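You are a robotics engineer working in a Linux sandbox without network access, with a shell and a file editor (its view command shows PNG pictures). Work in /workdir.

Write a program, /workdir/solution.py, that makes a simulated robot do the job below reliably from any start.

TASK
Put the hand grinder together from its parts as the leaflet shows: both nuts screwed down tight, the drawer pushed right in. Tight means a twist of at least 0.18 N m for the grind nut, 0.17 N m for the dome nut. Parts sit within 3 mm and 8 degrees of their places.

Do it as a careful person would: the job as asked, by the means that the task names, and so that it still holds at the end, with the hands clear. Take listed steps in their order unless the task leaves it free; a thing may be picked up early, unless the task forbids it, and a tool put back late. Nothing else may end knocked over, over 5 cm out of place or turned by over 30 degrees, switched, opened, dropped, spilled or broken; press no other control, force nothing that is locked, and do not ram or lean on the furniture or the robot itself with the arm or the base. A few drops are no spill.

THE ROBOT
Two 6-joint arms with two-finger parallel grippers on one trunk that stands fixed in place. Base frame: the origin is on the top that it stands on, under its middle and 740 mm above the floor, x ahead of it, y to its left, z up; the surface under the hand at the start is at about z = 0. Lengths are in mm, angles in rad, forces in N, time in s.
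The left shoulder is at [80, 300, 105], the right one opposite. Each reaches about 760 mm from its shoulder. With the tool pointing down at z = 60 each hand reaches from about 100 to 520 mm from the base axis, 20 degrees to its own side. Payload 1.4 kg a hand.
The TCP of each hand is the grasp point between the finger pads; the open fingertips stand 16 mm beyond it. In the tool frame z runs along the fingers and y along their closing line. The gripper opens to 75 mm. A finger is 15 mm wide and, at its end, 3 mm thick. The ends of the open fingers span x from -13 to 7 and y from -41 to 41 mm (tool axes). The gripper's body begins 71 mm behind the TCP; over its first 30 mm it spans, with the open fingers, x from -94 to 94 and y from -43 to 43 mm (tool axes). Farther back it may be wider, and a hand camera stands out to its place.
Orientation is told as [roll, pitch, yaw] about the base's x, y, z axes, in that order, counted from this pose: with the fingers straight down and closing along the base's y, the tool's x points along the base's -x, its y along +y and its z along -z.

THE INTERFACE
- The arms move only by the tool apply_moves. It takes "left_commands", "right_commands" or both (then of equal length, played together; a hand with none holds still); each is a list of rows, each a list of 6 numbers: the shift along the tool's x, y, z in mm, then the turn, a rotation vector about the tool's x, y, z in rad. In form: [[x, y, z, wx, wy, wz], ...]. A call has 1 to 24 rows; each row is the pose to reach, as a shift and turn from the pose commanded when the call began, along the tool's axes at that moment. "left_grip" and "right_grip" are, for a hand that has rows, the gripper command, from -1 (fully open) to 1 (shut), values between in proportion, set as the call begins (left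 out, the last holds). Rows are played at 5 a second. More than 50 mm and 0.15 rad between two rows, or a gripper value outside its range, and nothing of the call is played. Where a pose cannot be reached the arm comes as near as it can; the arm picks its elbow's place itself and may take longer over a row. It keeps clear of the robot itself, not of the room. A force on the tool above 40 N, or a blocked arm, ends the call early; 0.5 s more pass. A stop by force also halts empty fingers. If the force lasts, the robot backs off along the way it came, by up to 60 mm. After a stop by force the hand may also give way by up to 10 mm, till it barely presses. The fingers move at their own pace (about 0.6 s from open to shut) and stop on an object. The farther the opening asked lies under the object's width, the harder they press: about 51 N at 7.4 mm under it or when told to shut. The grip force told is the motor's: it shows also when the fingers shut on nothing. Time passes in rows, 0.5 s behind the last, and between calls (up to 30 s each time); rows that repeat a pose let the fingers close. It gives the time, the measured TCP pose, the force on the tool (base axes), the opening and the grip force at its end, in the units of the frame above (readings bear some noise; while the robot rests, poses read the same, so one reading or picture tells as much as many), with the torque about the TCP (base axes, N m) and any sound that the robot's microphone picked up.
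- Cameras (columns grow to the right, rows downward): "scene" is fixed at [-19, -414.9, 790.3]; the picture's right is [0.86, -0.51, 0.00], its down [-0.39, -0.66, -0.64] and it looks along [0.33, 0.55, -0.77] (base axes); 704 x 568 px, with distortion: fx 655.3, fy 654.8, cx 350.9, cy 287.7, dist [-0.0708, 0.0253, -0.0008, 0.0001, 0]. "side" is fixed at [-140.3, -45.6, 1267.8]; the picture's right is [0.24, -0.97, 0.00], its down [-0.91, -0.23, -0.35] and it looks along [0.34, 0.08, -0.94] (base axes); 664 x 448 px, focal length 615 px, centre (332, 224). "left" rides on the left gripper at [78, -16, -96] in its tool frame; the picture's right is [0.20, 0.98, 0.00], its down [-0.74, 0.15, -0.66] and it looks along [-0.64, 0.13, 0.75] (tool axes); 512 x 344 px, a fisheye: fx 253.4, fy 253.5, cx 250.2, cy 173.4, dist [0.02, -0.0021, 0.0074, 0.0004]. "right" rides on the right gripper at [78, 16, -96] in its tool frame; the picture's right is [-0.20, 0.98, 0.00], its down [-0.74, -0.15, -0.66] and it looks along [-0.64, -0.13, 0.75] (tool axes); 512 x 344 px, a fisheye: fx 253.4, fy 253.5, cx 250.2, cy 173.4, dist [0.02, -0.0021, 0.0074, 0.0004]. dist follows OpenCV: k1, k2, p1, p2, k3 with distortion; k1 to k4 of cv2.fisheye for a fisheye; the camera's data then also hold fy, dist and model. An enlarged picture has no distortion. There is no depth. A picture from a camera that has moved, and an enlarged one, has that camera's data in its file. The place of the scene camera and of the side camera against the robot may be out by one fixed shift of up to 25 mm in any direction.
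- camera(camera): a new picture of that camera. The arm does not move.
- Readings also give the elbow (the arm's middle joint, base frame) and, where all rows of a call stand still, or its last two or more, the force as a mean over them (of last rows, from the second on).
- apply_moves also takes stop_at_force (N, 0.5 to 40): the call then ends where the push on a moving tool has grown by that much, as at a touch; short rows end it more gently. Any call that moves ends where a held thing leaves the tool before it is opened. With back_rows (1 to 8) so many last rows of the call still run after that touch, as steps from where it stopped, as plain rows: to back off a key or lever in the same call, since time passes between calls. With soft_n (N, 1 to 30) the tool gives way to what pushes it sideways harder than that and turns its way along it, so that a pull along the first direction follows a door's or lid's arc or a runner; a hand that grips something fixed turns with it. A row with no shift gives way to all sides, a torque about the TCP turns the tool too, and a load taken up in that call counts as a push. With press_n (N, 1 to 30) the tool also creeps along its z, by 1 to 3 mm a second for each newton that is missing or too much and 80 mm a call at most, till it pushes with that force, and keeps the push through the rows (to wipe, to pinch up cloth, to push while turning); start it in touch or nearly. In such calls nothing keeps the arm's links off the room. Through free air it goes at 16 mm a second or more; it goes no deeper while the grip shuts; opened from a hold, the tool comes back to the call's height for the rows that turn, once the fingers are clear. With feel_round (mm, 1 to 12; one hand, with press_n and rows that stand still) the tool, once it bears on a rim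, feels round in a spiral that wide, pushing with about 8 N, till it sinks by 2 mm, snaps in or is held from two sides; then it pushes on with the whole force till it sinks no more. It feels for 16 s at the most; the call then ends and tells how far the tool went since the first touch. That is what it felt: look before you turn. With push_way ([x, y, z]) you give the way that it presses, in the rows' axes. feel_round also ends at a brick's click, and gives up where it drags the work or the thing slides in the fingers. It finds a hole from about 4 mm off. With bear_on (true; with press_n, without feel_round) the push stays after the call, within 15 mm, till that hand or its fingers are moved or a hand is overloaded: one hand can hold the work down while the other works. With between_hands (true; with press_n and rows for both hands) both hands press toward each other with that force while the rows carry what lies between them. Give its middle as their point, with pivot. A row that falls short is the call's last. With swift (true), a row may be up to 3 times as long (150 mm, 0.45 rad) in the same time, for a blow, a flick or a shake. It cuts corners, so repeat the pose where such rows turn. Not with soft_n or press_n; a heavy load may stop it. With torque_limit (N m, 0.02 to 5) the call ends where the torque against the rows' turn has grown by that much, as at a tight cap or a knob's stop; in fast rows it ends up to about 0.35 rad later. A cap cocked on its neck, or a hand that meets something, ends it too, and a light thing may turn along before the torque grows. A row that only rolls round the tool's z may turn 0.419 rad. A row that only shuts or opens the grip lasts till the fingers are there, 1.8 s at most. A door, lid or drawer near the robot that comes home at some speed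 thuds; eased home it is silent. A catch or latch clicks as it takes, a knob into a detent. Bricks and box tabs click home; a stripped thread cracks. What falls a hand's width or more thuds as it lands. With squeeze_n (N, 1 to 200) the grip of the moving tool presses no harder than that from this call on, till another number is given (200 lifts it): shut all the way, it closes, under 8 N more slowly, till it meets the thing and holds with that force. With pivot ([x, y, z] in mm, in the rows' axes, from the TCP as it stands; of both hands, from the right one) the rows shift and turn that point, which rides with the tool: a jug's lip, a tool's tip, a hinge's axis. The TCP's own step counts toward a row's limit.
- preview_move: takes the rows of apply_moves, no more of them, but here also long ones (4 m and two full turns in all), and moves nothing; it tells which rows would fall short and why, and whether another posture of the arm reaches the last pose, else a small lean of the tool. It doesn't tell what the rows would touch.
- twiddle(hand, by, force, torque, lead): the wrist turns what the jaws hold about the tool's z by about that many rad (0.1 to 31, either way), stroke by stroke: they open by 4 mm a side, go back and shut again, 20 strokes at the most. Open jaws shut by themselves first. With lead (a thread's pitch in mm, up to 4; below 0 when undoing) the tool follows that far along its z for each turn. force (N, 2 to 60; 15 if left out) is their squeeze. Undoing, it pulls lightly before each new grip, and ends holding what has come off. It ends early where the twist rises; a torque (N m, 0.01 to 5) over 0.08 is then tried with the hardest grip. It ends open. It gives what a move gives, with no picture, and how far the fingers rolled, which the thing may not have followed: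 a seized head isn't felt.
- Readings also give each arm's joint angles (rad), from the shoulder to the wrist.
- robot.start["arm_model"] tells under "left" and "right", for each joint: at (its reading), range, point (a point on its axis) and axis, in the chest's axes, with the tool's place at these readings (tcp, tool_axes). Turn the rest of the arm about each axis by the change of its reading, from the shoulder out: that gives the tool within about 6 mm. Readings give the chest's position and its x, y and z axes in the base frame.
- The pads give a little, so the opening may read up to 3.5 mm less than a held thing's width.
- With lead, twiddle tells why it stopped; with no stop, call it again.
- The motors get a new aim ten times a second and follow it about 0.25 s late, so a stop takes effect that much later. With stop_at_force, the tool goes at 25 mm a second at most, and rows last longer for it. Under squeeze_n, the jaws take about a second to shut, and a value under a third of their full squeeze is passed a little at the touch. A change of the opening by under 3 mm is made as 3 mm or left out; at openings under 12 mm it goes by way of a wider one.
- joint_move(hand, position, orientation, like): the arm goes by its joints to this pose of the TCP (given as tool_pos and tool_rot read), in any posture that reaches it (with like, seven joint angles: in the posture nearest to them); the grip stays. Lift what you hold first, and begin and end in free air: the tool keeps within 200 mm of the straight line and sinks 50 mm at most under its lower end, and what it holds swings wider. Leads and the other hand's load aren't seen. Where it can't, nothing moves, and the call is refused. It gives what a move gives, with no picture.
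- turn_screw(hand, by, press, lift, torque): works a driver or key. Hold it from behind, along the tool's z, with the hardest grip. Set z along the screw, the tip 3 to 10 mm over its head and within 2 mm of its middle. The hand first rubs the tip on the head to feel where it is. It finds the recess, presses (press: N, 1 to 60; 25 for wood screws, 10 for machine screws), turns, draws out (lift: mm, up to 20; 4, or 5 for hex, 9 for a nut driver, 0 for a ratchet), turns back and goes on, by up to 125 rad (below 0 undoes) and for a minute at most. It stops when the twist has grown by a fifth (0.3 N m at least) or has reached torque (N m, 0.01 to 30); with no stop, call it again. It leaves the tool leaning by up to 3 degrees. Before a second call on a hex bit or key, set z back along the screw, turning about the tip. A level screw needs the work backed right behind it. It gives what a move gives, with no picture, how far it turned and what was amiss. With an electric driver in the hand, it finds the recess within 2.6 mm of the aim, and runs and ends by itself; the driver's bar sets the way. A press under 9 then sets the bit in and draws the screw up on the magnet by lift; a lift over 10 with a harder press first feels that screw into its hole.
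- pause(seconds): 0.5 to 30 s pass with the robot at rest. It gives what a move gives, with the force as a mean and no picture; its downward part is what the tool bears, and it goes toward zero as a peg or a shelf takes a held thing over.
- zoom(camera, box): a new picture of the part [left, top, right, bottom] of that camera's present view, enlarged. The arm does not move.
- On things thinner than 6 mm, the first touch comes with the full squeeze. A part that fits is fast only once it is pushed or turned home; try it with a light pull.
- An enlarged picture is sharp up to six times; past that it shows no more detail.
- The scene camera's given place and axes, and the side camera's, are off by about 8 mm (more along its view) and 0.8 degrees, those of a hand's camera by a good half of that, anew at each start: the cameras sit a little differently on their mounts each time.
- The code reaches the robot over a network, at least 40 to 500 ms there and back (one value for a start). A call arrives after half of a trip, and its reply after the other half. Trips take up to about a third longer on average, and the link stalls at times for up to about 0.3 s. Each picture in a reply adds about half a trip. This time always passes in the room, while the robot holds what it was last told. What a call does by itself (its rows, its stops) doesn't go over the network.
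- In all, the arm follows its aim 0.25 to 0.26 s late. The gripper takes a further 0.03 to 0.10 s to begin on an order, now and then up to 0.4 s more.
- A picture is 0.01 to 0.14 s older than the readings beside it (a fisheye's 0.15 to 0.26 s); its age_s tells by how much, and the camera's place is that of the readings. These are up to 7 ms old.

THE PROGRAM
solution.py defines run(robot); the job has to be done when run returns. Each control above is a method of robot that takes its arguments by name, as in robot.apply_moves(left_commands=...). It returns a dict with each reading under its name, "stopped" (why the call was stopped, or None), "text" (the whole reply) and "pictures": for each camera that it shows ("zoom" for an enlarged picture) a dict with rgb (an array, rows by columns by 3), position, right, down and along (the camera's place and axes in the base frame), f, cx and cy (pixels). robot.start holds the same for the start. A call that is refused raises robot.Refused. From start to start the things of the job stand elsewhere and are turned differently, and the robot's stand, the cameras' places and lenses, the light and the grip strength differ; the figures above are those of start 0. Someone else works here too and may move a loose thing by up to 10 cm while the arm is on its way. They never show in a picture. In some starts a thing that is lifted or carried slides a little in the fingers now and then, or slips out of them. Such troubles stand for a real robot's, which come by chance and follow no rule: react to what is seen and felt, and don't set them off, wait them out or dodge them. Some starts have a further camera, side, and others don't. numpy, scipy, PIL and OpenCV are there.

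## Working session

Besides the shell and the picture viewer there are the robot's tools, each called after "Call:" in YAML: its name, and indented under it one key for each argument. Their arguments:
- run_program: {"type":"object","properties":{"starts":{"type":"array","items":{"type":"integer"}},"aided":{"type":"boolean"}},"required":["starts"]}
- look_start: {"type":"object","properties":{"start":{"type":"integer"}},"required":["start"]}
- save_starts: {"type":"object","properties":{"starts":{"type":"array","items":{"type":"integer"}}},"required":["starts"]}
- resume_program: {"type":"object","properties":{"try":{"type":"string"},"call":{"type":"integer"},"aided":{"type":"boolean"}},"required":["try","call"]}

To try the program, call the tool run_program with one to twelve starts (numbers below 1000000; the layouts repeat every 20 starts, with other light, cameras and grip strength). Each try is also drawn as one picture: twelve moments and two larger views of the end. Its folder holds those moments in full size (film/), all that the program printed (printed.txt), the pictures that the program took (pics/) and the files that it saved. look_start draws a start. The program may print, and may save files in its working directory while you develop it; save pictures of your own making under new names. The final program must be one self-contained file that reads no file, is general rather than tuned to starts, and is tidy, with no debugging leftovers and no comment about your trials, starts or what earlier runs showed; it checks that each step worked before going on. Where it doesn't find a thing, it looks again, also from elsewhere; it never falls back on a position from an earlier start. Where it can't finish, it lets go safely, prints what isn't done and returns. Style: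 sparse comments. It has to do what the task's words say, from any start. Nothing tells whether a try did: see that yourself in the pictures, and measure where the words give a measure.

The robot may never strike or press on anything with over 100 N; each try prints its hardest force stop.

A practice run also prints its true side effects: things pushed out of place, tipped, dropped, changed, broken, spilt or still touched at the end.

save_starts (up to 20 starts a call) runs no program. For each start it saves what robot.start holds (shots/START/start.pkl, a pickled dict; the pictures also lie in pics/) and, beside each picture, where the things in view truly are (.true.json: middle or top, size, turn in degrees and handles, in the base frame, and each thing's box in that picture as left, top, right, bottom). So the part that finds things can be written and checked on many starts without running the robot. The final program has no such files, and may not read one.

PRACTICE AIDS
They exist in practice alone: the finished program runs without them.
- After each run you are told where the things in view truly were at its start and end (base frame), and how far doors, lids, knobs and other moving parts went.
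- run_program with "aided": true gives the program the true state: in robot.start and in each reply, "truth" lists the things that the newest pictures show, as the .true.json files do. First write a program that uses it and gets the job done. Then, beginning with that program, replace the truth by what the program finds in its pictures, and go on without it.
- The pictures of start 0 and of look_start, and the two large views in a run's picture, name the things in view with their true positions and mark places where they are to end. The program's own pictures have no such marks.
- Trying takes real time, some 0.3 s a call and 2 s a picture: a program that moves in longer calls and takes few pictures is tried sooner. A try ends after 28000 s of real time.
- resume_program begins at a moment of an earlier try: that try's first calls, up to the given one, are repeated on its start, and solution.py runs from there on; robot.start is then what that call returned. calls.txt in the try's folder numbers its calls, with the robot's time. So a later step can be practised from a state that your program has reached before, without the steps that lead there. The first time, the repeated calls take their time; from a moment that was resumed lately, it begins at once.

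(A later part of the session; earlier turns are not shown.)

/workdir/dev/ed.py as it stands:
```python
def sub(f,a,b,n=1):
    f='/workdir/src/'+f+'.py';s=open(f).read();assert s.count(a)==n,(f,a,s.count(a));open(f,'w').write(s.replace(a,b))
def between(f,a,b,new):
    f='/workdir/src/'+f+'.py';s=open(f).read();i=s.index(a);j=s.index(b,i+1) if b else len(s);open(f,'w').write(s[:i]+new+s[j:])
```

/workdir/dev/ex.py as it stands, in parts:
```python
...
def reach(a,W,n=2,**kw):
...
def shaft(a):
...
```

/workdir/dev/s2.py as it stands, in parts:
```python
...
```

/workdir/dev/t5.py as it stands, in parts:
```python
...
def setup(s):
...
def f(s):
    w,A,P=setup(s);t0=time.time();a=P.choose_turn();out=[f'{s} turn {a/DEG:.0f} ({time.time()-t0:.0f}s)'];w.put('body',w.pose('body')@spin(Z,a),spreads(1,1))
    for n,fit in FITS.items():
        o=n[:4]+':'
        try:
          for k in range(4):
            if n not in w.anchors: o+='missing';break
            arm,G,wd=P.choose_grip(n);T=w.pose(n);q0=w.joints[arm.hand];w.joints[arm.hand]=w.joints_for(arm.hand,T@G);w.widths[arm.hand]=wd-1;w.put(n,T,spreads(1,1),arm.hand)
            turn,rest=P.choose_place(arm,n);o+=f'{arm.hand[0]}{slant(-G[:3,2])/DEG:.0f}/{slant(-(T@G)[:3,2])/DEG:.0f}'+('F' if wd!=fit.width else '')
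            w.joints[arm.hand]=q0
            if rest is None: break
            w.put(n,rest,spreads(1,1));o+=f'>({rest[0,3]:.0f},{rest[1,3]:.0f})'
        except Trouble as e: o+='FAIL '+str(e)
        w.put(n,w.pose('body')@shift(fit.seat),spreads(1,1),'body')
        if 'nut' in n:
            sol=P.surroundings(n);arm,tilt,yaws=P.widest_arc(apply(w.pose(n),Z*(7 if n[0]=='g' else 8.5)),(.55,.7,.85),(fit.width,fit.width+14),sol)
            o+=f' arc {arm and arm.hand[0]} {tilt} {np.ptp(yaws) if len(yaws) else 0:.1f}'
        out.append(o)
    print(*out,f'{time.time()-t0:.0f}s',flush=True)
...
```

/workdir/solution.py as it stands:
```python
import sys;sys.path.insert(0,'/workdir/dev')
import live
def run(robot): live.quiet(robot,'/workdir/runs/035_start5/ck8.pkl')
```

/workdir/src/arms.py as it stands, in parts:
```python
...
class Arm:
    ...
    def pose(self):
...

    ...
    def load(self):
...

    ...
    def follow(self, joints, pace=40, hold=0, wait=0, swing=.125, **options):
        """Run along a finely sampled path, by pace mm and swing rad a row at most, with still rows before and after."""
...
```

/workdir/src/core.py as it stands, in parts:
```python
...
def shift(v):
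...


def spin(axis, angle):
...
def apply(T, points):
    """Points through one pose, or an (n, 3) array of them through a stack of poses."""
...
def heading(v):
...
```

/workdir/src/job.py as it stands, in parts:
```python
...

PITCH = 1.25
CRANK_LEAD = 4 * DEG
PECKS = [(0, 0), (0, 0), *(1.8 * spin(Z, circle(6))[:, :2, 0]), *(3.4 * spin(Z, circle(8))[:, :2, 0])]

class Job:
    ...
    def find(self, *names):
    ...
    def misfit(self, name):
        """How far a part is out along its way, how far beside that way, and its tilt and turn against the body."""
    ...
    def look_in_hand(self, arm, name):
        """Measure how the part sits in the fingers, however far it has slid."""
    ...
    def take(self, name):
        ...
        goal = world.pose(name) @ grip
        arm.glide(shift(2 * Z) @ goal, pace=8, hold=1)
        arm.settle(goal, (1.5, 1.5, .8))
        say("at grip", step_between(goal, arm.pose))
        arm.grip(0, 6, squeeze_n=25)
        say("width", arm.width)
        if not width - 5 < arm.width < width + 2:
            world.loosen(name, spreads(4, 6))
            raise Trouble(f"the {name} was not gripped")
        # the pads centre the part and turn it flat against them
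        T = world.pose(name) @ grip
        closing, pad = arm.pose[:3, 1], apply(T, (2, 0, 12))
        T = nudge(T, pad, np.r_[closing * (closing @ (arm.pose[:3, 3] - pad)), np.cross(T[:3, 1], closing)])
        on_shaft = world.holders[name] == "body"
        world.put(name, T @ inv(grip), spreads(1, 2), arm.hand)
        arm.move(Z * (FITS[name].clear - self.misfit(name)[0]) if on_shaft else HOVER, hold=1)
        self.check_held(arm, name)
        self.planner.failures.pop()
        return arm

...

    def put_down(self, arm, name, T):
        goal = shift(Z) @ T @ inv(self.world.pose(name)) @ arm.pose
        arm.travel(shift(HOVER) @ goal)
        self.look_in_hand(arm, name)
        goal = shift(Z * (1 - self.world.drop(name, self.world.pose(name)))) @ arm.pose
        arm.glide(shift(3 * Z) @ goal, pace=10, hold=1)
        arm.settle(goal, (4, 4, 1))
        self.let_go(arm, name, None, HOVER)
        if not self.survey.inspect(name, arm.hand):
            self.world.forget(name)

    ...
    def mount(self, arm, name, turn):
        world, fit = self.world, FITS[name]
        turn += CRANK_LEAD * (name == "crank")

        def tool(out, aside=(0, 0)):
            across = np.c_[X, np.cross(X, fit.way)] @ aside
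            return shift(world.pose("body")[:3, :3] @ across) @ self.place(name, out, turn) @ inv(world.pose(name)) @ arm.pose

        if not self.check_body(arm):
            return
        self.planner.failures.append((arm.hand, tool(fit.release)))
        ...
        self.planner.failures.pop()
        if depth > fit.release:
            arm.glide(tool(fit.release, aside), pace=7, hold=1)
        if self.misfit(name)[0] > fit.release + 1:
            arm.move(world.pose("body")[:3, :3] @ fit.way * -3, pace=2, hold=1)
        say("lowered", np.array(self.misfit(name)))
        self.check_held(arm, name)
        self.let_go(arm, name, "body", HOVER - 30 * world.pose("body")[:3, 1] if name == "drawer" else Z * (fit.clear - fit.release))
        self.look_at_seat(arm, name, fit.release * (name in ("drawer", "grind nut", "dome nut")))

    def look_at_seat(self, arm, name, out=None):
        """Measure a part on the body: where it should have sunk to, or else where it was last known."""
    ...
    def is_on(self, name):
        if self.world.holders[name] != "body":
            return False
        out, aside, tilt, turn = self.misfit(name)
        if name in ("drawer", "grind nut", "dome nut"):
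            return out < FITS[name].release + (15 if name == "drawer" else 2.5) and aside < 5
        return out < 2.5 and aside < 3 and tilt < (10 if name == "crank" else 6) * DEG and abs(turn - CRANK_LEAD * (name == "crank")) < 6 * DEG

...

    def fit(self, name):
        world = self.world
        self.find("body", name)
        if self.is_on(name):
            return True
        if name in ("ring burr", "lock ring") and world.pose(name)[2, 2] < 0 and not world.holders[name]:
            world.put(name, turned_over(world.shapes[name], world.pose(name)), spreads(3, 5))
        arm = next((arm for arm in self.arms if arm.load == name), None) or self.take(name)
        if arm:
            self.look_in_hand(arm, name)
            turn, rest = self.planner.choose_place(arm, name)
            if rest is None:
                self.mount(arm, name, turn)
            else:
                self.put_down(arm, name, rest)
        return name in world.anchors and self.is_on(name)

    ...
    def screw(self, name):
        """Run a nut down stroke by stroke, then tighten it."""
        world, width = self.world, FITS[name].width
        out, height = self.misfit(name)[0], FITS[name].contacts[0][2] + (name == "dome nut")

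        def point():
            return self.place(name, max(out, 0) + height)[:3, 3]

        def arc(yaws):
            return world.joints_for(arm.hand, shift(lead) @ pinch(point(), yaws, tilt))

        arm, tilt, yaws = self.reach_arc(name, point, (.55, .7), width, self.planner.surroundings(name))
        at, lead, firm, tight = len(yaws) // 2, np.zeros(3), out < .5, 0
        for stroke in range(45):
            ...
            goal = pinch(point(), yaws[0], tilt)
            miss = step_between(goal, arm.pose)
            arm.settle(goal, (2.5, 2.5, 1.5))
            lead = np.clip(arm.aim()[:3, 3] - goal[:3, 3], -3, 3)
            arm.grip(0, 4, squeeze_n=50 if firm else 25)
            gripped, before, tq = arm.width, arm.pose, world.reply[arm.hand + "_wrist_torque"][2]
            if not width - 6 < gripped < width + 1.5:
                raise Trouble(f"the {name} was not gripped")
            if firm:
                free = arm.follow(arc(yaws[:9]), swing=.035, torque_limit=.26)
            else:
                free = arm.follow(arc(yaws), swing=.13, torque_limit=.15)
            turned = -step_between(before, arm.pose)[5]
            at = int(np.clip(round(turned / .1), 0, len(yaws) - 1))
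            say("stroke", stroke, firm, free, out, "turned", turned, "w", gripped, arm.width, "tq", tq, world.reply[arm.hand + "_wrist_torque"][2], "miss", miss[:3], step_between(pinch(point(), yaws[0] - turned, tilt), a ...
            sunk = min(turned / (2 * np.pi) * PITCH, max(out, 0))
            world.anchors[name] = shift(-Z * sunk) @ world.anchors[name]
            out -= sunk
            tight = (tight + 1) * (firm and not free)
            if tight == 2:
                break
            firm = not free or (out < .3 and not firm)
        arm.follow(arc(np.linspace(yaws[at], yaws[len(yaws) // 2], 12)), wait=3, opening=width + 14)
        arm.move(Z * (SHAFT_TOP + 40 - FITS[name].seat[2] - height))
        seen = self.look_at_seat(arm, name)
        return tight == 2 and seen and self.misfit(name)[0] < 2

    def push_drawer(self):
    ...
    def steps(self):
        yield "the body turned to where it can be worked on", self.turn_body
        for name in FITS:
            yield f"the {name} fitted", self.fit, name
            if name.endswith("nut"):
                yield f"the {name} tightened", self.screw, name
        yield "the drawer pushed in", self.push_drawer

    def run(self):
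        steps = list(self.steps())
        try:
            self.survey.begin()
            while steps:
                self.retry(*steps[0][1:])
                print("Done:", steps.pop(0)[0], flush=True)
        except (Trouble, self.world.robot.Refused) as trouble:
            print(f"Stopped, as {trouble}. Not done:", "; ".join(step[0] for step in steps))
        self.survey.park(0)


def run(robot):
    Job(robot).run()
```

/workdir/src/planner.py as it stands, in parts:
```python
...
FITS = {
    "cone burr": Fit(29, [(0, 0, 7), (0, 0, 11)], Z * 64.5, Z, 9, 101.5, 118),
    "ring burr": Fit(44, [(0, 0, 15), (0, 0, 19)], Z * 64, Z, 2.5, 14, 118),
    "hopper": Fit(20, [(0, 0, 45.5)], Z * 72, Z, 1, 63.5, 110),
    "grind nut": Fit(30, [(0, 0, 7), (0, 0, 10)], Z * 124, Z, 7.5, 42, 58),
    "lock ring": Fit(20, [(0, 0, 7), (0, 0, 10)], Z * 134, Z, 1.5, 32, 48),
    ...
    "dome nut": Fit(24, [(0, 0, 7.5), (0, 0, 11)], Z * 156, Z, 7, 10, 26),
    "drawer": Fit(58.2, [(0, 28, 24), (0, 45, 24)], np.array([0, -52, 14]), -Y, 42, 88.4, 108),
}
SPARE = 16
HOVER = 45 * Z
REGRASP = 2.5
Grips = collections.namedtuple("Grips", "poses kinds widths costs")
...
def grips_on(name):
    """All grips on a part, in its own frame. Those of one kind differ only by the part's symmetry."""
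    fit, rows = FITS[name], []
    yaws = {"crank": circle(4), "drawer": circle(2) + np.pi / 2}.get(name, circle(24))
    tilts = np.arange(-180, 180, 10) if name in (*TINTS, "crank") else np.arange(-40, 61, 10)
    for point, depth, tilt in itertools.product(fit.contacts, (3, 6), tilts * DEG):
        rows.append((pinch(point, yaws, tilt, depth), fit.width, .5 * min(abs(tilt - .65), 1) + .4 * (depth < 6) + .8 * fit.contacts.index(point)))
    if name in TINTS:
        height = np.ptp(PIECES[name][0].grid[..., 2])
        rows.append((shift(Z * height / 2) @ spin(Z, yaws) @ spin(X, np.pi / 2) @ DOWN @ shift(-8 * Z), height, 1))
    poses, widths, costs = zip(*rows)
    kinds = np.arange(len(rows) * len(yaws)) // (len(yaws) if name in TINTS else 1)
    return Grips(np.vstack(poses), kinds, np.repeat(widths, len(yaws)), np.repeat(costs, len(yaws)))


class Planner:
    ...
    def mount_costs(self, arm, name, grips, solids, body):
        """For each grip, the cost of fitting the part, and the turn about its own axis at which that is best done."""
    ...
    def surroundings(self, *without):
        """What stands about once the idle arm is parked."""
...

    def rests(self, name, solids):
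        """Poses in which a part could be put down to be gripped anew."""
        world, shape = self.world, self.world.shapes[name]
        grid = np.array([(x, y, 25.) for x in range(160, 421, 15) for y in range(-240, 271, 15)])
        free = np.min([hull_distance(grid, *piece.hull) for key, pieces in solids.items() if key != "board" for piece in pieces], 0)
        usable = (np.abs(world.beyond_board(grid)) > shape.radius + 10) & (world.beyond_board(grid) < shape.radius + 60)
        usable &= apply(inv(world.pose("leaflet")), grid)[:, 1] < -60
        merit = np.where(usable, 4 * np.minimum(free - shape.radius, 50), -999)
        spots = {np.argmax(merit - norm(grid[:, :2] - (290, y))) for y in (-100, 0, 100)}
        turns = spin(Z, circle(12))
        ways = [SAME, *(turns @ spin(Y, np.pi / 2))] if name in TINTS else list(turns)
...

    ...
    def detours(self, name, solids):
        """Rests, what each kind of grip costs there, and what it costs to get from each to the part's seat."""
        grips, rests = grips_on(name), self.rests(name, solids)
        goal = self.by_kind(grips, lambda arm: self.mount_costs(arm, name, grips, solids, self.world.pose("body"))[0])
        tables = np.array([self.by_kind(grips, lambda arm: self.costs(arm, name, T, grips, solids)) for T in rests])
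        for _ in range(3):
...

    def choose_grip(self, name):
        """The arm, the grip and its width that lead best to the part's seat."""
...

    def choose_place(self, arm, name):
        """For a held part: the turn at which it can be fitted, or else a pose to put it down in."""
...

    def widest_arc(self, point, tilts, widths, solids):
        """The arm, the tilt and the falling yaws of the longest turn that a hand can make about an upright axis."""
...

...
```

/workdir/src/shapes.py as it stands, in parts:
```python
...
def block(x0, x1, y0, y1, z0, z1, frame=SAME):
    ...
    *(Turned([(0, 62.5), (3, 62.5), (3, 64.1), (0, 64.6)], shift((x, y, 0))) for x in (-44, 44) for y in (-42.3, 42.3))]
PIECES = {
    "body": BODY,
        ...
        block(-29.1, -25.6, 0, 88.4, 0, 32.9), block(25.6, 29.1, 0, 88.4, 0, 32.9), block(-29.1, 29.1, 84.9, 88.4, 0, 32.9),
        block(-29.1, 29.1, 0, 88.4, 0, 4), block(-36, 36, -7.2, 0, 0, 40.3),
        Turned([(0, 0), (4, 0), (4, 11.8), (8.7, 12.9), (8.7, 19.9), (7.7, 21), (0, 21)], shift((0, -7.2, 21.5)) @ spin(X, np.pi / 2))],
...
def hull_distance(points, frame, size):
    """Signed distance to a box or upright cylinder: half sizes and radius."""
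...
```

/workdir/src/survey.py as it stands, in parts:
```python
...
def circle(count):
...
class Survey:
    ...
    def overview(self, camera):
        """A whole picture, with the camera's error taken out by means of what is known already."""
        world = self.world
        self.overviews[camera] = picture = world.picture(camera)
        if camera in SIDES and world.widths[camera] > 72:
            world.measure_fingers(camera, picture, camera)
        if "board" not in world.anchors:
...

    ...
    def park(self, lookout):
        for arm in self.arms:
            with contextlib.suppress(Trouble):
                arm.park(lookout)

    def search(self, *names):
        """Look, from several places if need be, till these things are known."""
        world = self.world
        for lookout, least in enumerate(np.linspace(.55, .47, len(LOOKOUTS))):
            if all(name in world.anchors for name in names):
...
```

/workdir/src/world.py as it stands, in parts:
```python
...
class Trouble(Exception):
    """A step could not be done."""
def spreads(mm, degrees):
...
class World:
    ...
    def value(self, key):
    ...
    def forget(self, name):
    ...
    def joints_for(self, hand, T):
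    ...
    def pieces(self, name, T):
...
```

```bash
cd /workdir && python3 - <<'E'
import sys;sys.path.insert(0,'dev')
from ed import *
sub('planner','[(0, 28, 24), (0, 45, 24)], np.array([0, -52, 14]), -Y, 42,','[(0, 33, 25), (0, 48, 25)], np.array([0, -52, 14]), -Y, 47,')
sub('planner','''    tilts = np.arange(-180, 180, 10) if name in (*TINTS, "crank") else np.arange(-40, 61, 10)
''','''    tilts = np.arange(*{"hopper": (-40, 61), "drawer": (0, 51)}.get(name, (-180, 180)), 10)
''')
between('planner','    def choose_place(','    def widest_arc','''    def held(self, arm):
        """The present grip, for each turn of the part about its axis that leaves it the same."""
        turns = circle(24 if arm.load in TINTS else 1)
        poses = spin(Z, turns) @ inv(self.world.pose(arm.load)) @ arm.pose
        return turns, Grips(poses, 0 * turns, 0 * turns + arm.width + 3, 0 * turns)

    def choose_approach(self, arm):
        """The turn at which the held part can be fitted; None if it has to be gripped anew."""
        turns, grips = self.held(arm)
        costs, own = self.mount_costs(arm, arm.load, grips, self.surroundings(arm.load), self.world.pose("body"))
        return (turns + own)[costs.argmin()] if costs.min() < np.inf else None

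    def choose_rest(self, arm):
        """A pose to put the held part down in."""
        (turns, grips), solids = self.held(arm), self.surroundings(arm.load)
        rests, onward, _ = self.detours(arm.load, solids)
        costs = np.array([self.costs(arm, arm.load, shift(Z * 1.5) @ T, grips, solids) for T in rests]) + np.minimum(onward, 99)[:, None]
        if costs.min() == np.inf:
            raise Trouble(f"there is no place for the {arm.load}")
        rest, i = np.unravel_index(costs.argmin(), costs.shape)
        return rests[rest] @ spin(Z, turns[i])

''')
sub('job','''            turn, rest = self.planner.choose_place(arm, name)
            if rest is None:
                self.mount(arm, name, turn)
            else:
                self.put_down(arm, name, rest)
''','''            turn = self.planner.choose_approach(arm)
            if turn is None:
                self.put_down(arm, name)
            else:
                self.mount(arm, name, turn)
''')
sub('job','''    def put_down(self, arm, name, T):
        goal = shift(Z) @ T @''','''    def put_down(self, arm, name):
        goal = shift(Z) @ self.planner.choose_rest(arm) @''')
sub('job','CRANK_LEAD = 4 * DEG\n','LEADS = {"hopper": 2 * DEG, "crank": 3 * DEG}  # a nut drags the part under it round a little\n')
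sub('job','turn += CRANK_LEAD * (name == "crank")','turn += LEADS.get(name, 0)')
sub('job','abs(turn - CRANK_LEAD * (name == "crank")) < 6 * DEG','abs(turn - LEADS.get(name, 0)) < 5 * DEG')
sub('job','''        self.look_at_seat(arm, name, fit.release * (name in ("drawer", "grind nut", "dome nut")))
''','''        if not self.look_at_seat(arm, name, fit.release * (name in DRIVEN)) and name in ("dome nut", "drawer"):
            world.forget(name)
''')
sub('job','if name in ("drawer", "grind nut", "dome nut"):','if name in DRIVEN:')
sub('job','PITCH = 1.25\n','PITCH = 1.25\nDRIVEN = ("grind nut", "dome nut", "drawer")\n')
sub('job','''        world, width = self.world, FITS[name].width
        out, height''','''        world, width = self.world, FITS[name].width
        if not self.fit(name):
            return False
        out, height''')
sub('job','''                raise Trouble(f"the {name} was not gripped")
            if firm:
                free = arm.follow(arc(yaws[:9]), swing=.035, torque_limit=.26)
''','''                at = 0
                break
            if firm:
                free = arm.follow(arc(yaws[:9]), swing=.035, torque_limit=.26)
''')
sub('job','''        seen = self.look_at_seat(arm, name)
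        return tight == 2 and seen and self.misfit(name)[0] < 2
''','''        if not self.look_at_seat(arm, name) and gripped < 12:
            world.forget(name)
        return tight == 2 and self.misfit(name)[0] < 2
''')
sub('job','''        world = self.world
        cost, arm, tool = self.planner.choose_push''','''        world = self.world
        if not self.fit("drawer"):
            return False
        cost, arm, tool = self.planner.choose_push''')
sub('job','''        self.survey.park(0)


def run''','''        for arm in self.arms:
            with contextlib.suppress(Trouble, self.world.robot.Refused):
                if arm.load:
                    self.put_down(arm, arm.load)
        self.survey.park(0)


def run''')
E
sed -i 's/turn,rest=P.choose_place(arm,n);/turn=P.choose_approach(arm);rest=P.choose_rest(arm) if turn is None else None;/' dev/t5.py
cat > build.py <<'E'
"""Joins src/*.py into one solution.py without the debugging aids."""
import ast,re,sys
out=[]
for m in 'core shapes vision world arms survey planner job'.split():
    s=open(f'/workdir/src/{m}.py').read();L=s.split('\n');cut=set()
    for n in ast.walk(ast.parse(s)):
        call=lambda n:isinstance(n,ast.Expr) and isinstance(n.value,ast.Call) and getattr(n.value.func,'id','') in('say','trace')
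        if call(n) or (isinstance(n,ast.If) and not n.orelse and all(map(call,n.body))) or (isinstance(n,ast.FunctionDef) and n.name in('say','trace')) or (isinstance(n,ast.ImportFrom) and n.names[0].name=='*'):
            cut|=set(range(n.lineno-1,n.end_lineno))
    L=[l for i,l in enumerate(L) if i not in cut and not l.endswith('# dev') and not l.startswith('TRACES')]
    out.append('\n'.join(L).strip('\n'))
s=re.sub(r'\n{4,}','\n\n\n','\n\n\n'.join(out))+'\n';ast.parse(s)
assert not re.search(r'\b(say|trace|TRACES)\b',s)
open(sys.argv[1] if sys.argv[1:] else '/workdir/solution.py','w').write(s);print(s.count('\n'),'lines')
E
python3 build.py /tmp/sol.py; cd dev; python3 - <<'E'
import json,glob
for i in range(20):
    th={}
    for f in glob.glob(f'/workdir/shots/{i}/pics/*.true.json'):
        for o in json.load(open(f))['things']: th[o['name']]=o
    print(i,[(k[-8:],[round(x) for x in o['centre'][:2]],round(o['yaw'])) for k,o in th.items() if 'body' in k or 'board' in k or not any(w in k for w in('burr','hopper','ring','grinder','nut'))])
E
python3 t5.py 20 21 22 23 24 25 26 27 28 29 30 31 32 33 34 35 36 39 2>&1 | sed 's/ arc / /g'
```

```text
20 turn 90 (3s) cone:l40/40 ring:l50/37 hopp:l40/40 grin:r30/30 r 0.85 2.4 lock:r30/30 cran:l20/20>(286,157)l40/40 dome:l40/40 l 0.85 2.2 draw:r10/10>(235,-79)l40/40 27s
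22 turn 0 (0s) cone:l40/40 ring:l50/38 hopp:l40/40 grin:l40/12 r 0.7 2.6 lock:l30/30 cran:l20/20>(332,156)l40/40 dome:r30/30 l 0.85 2.3 draw:r40/40>(265,165)l40/40 20s
23 turn 0 (0s) cone:FAIL the cone burr cannot be gripped ring:l40/40 hopp:l40/40 grin:l30/30 l 0.7 2.6 lock:l30/30 cran:r20/20>(286,-112)r40/40 dome:missing l 0.85 2.4 draw:l40/40 18s
21 turn 0 (0s) cone:l110/22>(290,-155)r60/30 ring:l40/40 hopp:l40/40 grin:l30/30 l 0.7 2.4 lock:l30/30 cran:l0/0>(243,24)l40/40 dome:l30/30 l 0.85 2.2 draw:r10/10>(310,-26)r50/50 75s
24 turn 0 (0s) cone:l40/40 ring:l40/40 hopp:l40/40 grin:r30/30 l 0.7 2.6 lock:l40/40 cran:l90/16 dome:l30/30 l 0.85 2.4 draw:l40/40 11s
25 turn 0 (0s) cone:l40/40 ring:r40/40 hopp:l40/40 grin:l30/30 r 0.85 2.4 lock:l30/30 cran:r10/10>(274,-83)r40/40 dome:l30/30 l 0.85 2.2 draw:r40/40 18s
26 turn -120 (3s) cone:l40/40 ring:r40/40 hopp:l40/40 grin:l30/30 l 0.7 2.4 lock:l30/30 cran:l0/0>(228,156)r40/40 dome:l30/30 l 0.85 2.2 draw:l40/40>(250,105)r40/40 26s
27 turn 0 (0s) cone:r40/40 ring:l40/40 hopp:l40/40 grin:r40/40 l 0.85 2.4 lock:l40/40 cran:r20/20>(301,142)l40/40 dome:l40/28 l 0.85 2.2 draw:FAIL the drawer cannot be gripped 21s
28 turn 0 (0s) cone:l40/40 ring:l40/40 hopp:l40/40 grin:l30/30 l 0.7 2.4 lock:l30/30 cran:r80/8>(316,-62)r40/36>(197,99)l30/30 dome:l40/7 l 0.85 2.2 draw:r40/40 29s
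29 turn 0 (0s) cone:l40/15 ring:l40/40 hopp:l40/40 grin:r30/19 l 0.7 2.6 lock:r60/17 cran:l20/20>(348,246)r40/40 dome:r40/40 l 0.85 2.4 draw:r40/40 46s
31 turn 0 (0s) cone:l40/40 ring:l40/40 hopp:l40/40 grin:l30/30 l 0.85 2.4 lock:l30/30 cran:l40/40 dome:r130/20>(280,-115)r80/10 l 0.85 2.2 draw:r50/50 81s
30 turn 90 (3s) cone:l140/40>(274,145)l120/30>(230,-95)r70/20 ring:l40/35 hopp:l40/40 grin:l30/30 l 0.7 2.6 lock:l30/30 cran:l30/30 dome:l30/30 l 0.85 2.3 draw:r40/40>(235,90)l40/40 127s
32 turn 0 (0s) cone:r40/40 ring:l40/40 hopp:l40/40 grin:l30/30 l 0.7 2.4 lock:l30/30 cran:r30/30>(229,-127)r40/40 dome:l30/30 r 0.85 2.2 draw:l40/40 18s
34 turn 0 (0s) cone:l40/40 ring:r50/35 hopp:l40/40 grin:l40/21 l 0.85 2.5 lock:l30/30 cran:l40/40 dome:l40/40 l 0.85 2.3 draw:r40/40 10s
35 turn 0 (0s) cone:l40/40 ring:r50/38 hopp:missing grin:missing l 0.7 2.6 lock:l30/30 cran:r40/40 dome:l30/30 l 0.85 2.4 draw:missing 8s
33 turn 0 (0s) cone:l40/40 ring:l40/40 hopp:l40/40 grin:r40/40 l 0.7 2.6 lock:r40/40 cran:l10/4>(228,-24)r40/40 dome:l30/30 l 0.85 2.4 draw:l40/40>(269,-75)r40/40 21s
39 turn 0 (0s) cone:r30/9 ring:r40/40 hopp:l40/40 grin:l30/30 l 0.7 2.6 lock:l30/30 cran:l40/40 dome:l30/30 l 0.7 2.4 draw:l50/50 13s
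multiprocessing.pool.RemoteTraceback: 
"""
Traceback (most recent call last):
  File "/workdir/dev/t5.py", line 11, in f
    w,A,P=setup(s);t0=time.time();a=P.choose_turn();out=[f'{s} turn {a/DEG:.0f} ({time.time()-t0:.0f}s)'];w.put('body',w.pose('body')@spin(Z,a),spreads(1,1))
          ~~~~~^^^
  File "/workdir/dev/t5.py", line 6, in setup
    w=pickle.load(open(f'../data/w{s}.pkl','rb'));Arm.take_command=lambda self:None;A=[Arm(w,h) for h in SIDES]
                  ~~~~^^^^^^^^^^^^^^^^^^^^^^^^^^
FileNotFoundError: [Errno 2] No such file or directory: '../data/w36.pkl'
"""

The above exception was the direct cause of the following exception:

Traceback (most recent call last):
  File "/workdir/dev/t5.py", line 29, in <module>
    if __name__=='__main__': par(f,[int(a) for a in sys.argv[1:]])
                             ~~~^^^^^^^^^^^^^^^^^^^^^^^^^^^^^^^^^^
  File "/workdir/dev/s2.py", line 25, in par
    with mp.Pool(2) as p: return p.map(f,l,1)
                                 ~~~~~^^^^^^^
FileNotFoundError: [Errno 2] No such file or directory: '../data/w36.pkl'Traceback (most recent call last):
  File "/workdir/build.py", line 13, in <module>
    assert not re.search(r'\b(say|trace|TRACES)\b',s)
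           ^^^^^^^^^^^^^^^^^^^^^^^^^^^^^^^^^^^^^^^^^^
AssertionError
Traceback (most recent call last):
  File "<stdin>", line 6, in <module>
KeyError: 'yaw'
```

```bash
cd /workdir && python3 - <<'E'
import sys;sys.path.insert(0,'dev')
from ed import *
sub('planner','''    tilts = np.arange(*{"hopper": (-40, 61), "drawer": (0, 51)}.get(name, (-180, 180)), 10)
''','''    tilts = np.arange(-40, 61, 10) if name in ("hopper", "drawer") else np.arange(-180, 180, 10)
''')
sub('planner','''    return Grips(np.vstack(poses), kinds, np.repeat(widths, len(yaws)), np.repeat(costs, len(yaws)))
''','''    grips = Grips(np.vstack(poses), kinds, np.repeat(widths, len(yaws)), np.repeat(costs, len(yaws)))
    if name == "drawer":
        # the fingers have to close past its front, which is wider than its box
        edges = [(np.interp(z, FINGER[:, 4], x), 0, z) for x in FINGER.T[:2] for z in range(-59, 17, 3)]
        grips.costs[hull_distance(apply(grips.poses, edges), *DRAWER_FRONT.hull).min(1) < 4] = np.inf
    return grips
''')
sub('shapes','block(-36, 36, -7.2, 0, 0, 40.3),','DRAWER_FRONT,')
sub('shapes','PIECES = {','DRAWER_FRONT = block(-36, 36, -7.2, 0, 0, 40.3)\nPIECES = {')
E
sed -i "s/assert not re.search(r'.*',s)/assert not re.search(r'(?<![.a-z])(say|trace|TRACES)\\\\b',s)/" build.py; python3 build.py /tmp/sol.py; cd dev;python3 - <<'E'
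import json,glob
for i in range(20):
    th={}
    for f in glob.glob(f'/workdir/shots/{i}/pics/*.true.json'):
        for o in json.load(open(f))['things']: th[o['name']]=o
    print(i,*[f"{k[-5:]} {[round(x) for x in o['centre'][:2]]} {round(o.get('yaw',0))}" for k,o in th.items() if 'body' in k or 'board' in k or not any(w in k for w in('burr','hopper','ring','grinder','nut'))])
E
python3 t5.py 27 20 2>&1 | sed 's/.*draw/draw/'
```

```text
1731 lines
0  body [395, 14] 139 shirt [462, 492] 0 board [333, 42] -101
1  body [390, 163] 24 board [320, 169] -85 shirt [335, 626] 0  roll [768, 528] 95
2  body [368, -41] -91 shirt [399, 412] 0 board [330, -40] -91  roll [817, 264] 89
3  body [384, 58] 163 shirt [333, 533] 0 board [323, 50] -84 r bag [793, 211] 108
4  body [338, 36] -97 shirt [408, 474] 0 board [300, 40] -97
5  body [384, 21] -85 shirt [349, 478] 0 board [346, 17] -85
6  body [391, 33] 87 shirt [324, 455] 0 board [318, -3] -83 cover [758, 471] 0 r bag [786, 134] 108
7  body [434, 13] -108 shirt [472, 498] 0 board [353, 52] -96
8  body [395, 67] -94 shirt [434, 511] 0 board [357, 70] -94
9  body [344, 45] -38 board [333, 93] -136 shirt [700, 367] 0 r bag [830, -302] 28 ipper [711, -355] 44
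10  body [387, 105] 135 board [376, 154] -130 shirt [724, 449] 0
11  body [439, 20] -87 shirt [402, 467] 0 board [341, 43] -88  roll [824, 329] 90
12  body [382, 20] 170 shirt [411, 442] 0 board [326, 12] -94  roll [831, 298] 89
13  body [383, 98] -15 shirt [392, 519] 0 board [326, 78] -91  roll [811, 372] 89 r bag [806, 139] 100
14  body [419, 69] -83 shirt [341, 445] 0 board [327, -12] -84 cover [775, 454] 0
15  body [358, 114] -1 shirt [447, 532] 0 board [315, 77] -94
16  body [370, 90] -88 board [332, 89] -88 shirt [414, 535] 0  roll [832, 385] 88
17  body [363, -5] -82 shirt [338, 461] 0 board [325, -11] -82  roll [772, 370] 96 r bag [798, 139] 108 cover [772, 476] 0
18  body [344, 57] 9 shirt [372, 486] 0 board [328, 24] -90 r bag [810, 134] 104
19  body [362, 4] -175 shirt [428, 449] 0 board [345, 7] -94
drawer cannot be gripped 23s
draw:r10/10>(235,-79)l40/40 30s
```

```bash
cd /workdir/dev && cat > t7.py <<'E'
from t5 import *
w,A,P=setup(27)
for n,fit in list(FITS.items())[:-1]: w.put(n,w.pose('body')@shift(fit.seat),spreads(1,1),'body')
n='drawer';g=grips_on(n);sol=P.surroundings(n);T=w.pose(n);print(T[:3,3],heading(T[:3,0])/DEG,w.pose('body')[:3,3])
def d(i): G=g.poses[i];return (round(apply(G,(2,0,13))[1]),round(G[1,2],2),round(G[1,0],1))
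for arm in A:
    c=P.costs(arm,n,T,g,sol);print(arm.hand,'here',[(*map(float,d(i)),) for i in np.flatnonzero(c<99)][::2])
    c=P.mount_costs(arm,n,g,sol,w.pose('body'))[0];print('mount',[(*map(float,d(i)),round(float(c[i]),1)) for i in np.flatnonzero(c<99)])
print([(*map(float,d(i)),) for i in np.flatnonzero(g.costs>99)])
E
python3 t7.py
```

```text
[ 372.54 -122.23   10.42] -96.87545184306951 [430.61   6.31  10.02]
left here []
mount [(33.0, 0.5, -0.9, 1.4), (33.0, 0.64, -0.8, 1.2), (33.0, 0.77, -0.6, 1.0), (35.0, 0.64, -0.8, 0.9), (35.0, 0.77, -0.6, 0.8)]
right here []
mount [(33.0, 0.5, -0.9, 1.5), (33.0, 0.64, -0.8, 1.3), (33.0, 0.77, -0.6, 1.2), (35.0, 0.64, -0.8, 1.0), (35.0, 0.77, -0.6, 0.9)]
[(33.0, 0.64, 0.8), (33.0, 0.5, 0.9), (33.0, 0.34, 0.9), (33.0, 0.17, 1.0), (33.0, 0.87, -0.5), (35.0, 0.64, 0.8), (34.0, 0.5, 0.9), (34.0, 0.34, 0.9), (34.0, 0.17, 1.0), (36.0, 0.87, -0.5), (48.0, 0.64, 0.8), (48.0, 0.5, 0.9), (48.0, 0.34, 0.9), (50.0, 0.64, 0.8), (50.0, 0.5, 0.9), (49.0, 0.34, 0.9)]
```

```bash
cd /workdir && python3 - <<'E'
import sys;sys.path.insert(0,'dev')
from ed import *
sub('planner','''    def rests(self, name, solids):''','''    def with_crank(self, solids):
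        return {**solids, "body": solids["body"] + self.world.pieces("crank", self.world.pose("body") @ shift(FITS["crank"].seat))}

    def stays_within_reach(self, name):
        """Whether a part can still be gripped once the crank stands out from the shaft."""
        solids, T = self.with_crank(self.surroundings(name, "crank")), self.world.pose(name)
        return sum(np.isfinite(self.costs(arm, name, T, grips_on(name), solids)).sum() for arm in self.arms) > 3

    def rests(self, name, solids):''')
sub('planner','''        grips, rests = grips_on(name), self.rests(name, solids)
''','''        solids = self.with_crank(solids) if name in AFTER_CRANK else solids
        grips, rests = grips_on(name), self.rests(name, solids)
''')
sub('planner','SPARE = 16\n','AFTER_CRANK = ("dome nut", "drawer")\nSPARE = 16\n')
sub('job','''        arm = next((arm for arm in self.arms if arm.load == name), None) or self.take(name)
        if arm:
            self.look_in_hand(arm, name)
            turn =''','''        arm = self.fetch(name)
        if arm:
            turn =''')
sub('job','''    def fit(self, name):''','''    def fetch(self, name):
        """The arm that has the part, taking it if need be; None if the grip has to be chosen anew."""
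        arm = next((arm for arm in self.arms if arm.load == name), None) or self.take(name)
        if arm:
            self.look_in_hand(arm, name)
        return arm

    def make_room(self):
        """Move away what the crank would put out of reach."""
        self.find("body", *AFTER_CRANK)
        for name in AFTER_CRANK:
            if self.world.holders[name] or not self.planner.stays_within_reach(name):
                arm = self.fetch(name)
                if not arm:
                    return False
                self.put_down(arm, name)
        return True

    def fit(self, name):''')
sub('job','''        for name in FITS:
            yield f"the {name} fitted"''','''        for name in FITS:
            if name == "crank":
                yield "room made for the crank", self.make_room
            yield f"the {name} fitted"''')
E
cat >> dev/t7.py <<'E'
print(P.stays_within_reach('drawer'),P.stays_within_reach('dome nut'))
w.forget('crank');arm,G,wd=P.choose_grip(n);w.joints[arm.hand]=w.joints_for(arm.hand,T@G);w.widths[arm.hand]=wd-1;w.put(n,T,spreads(1,1),arm.hand);print(P.choose_rest(arm))
E
(cd dev; python3 t7.py | tail -5); dev/stub; cat solution.py
```

```text
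False True
[[ -0.87   0.5    0.   249.95]
 [ -0.5   -0.87   0.   -78.93]
 [  0.     0.     1.    10.  ]
 [  0.     0.     0.     1.  ]]
import sys;sys.path.insert(0,'/workdir/dev')
import live
def run(robot): live.quiet(robot)
```

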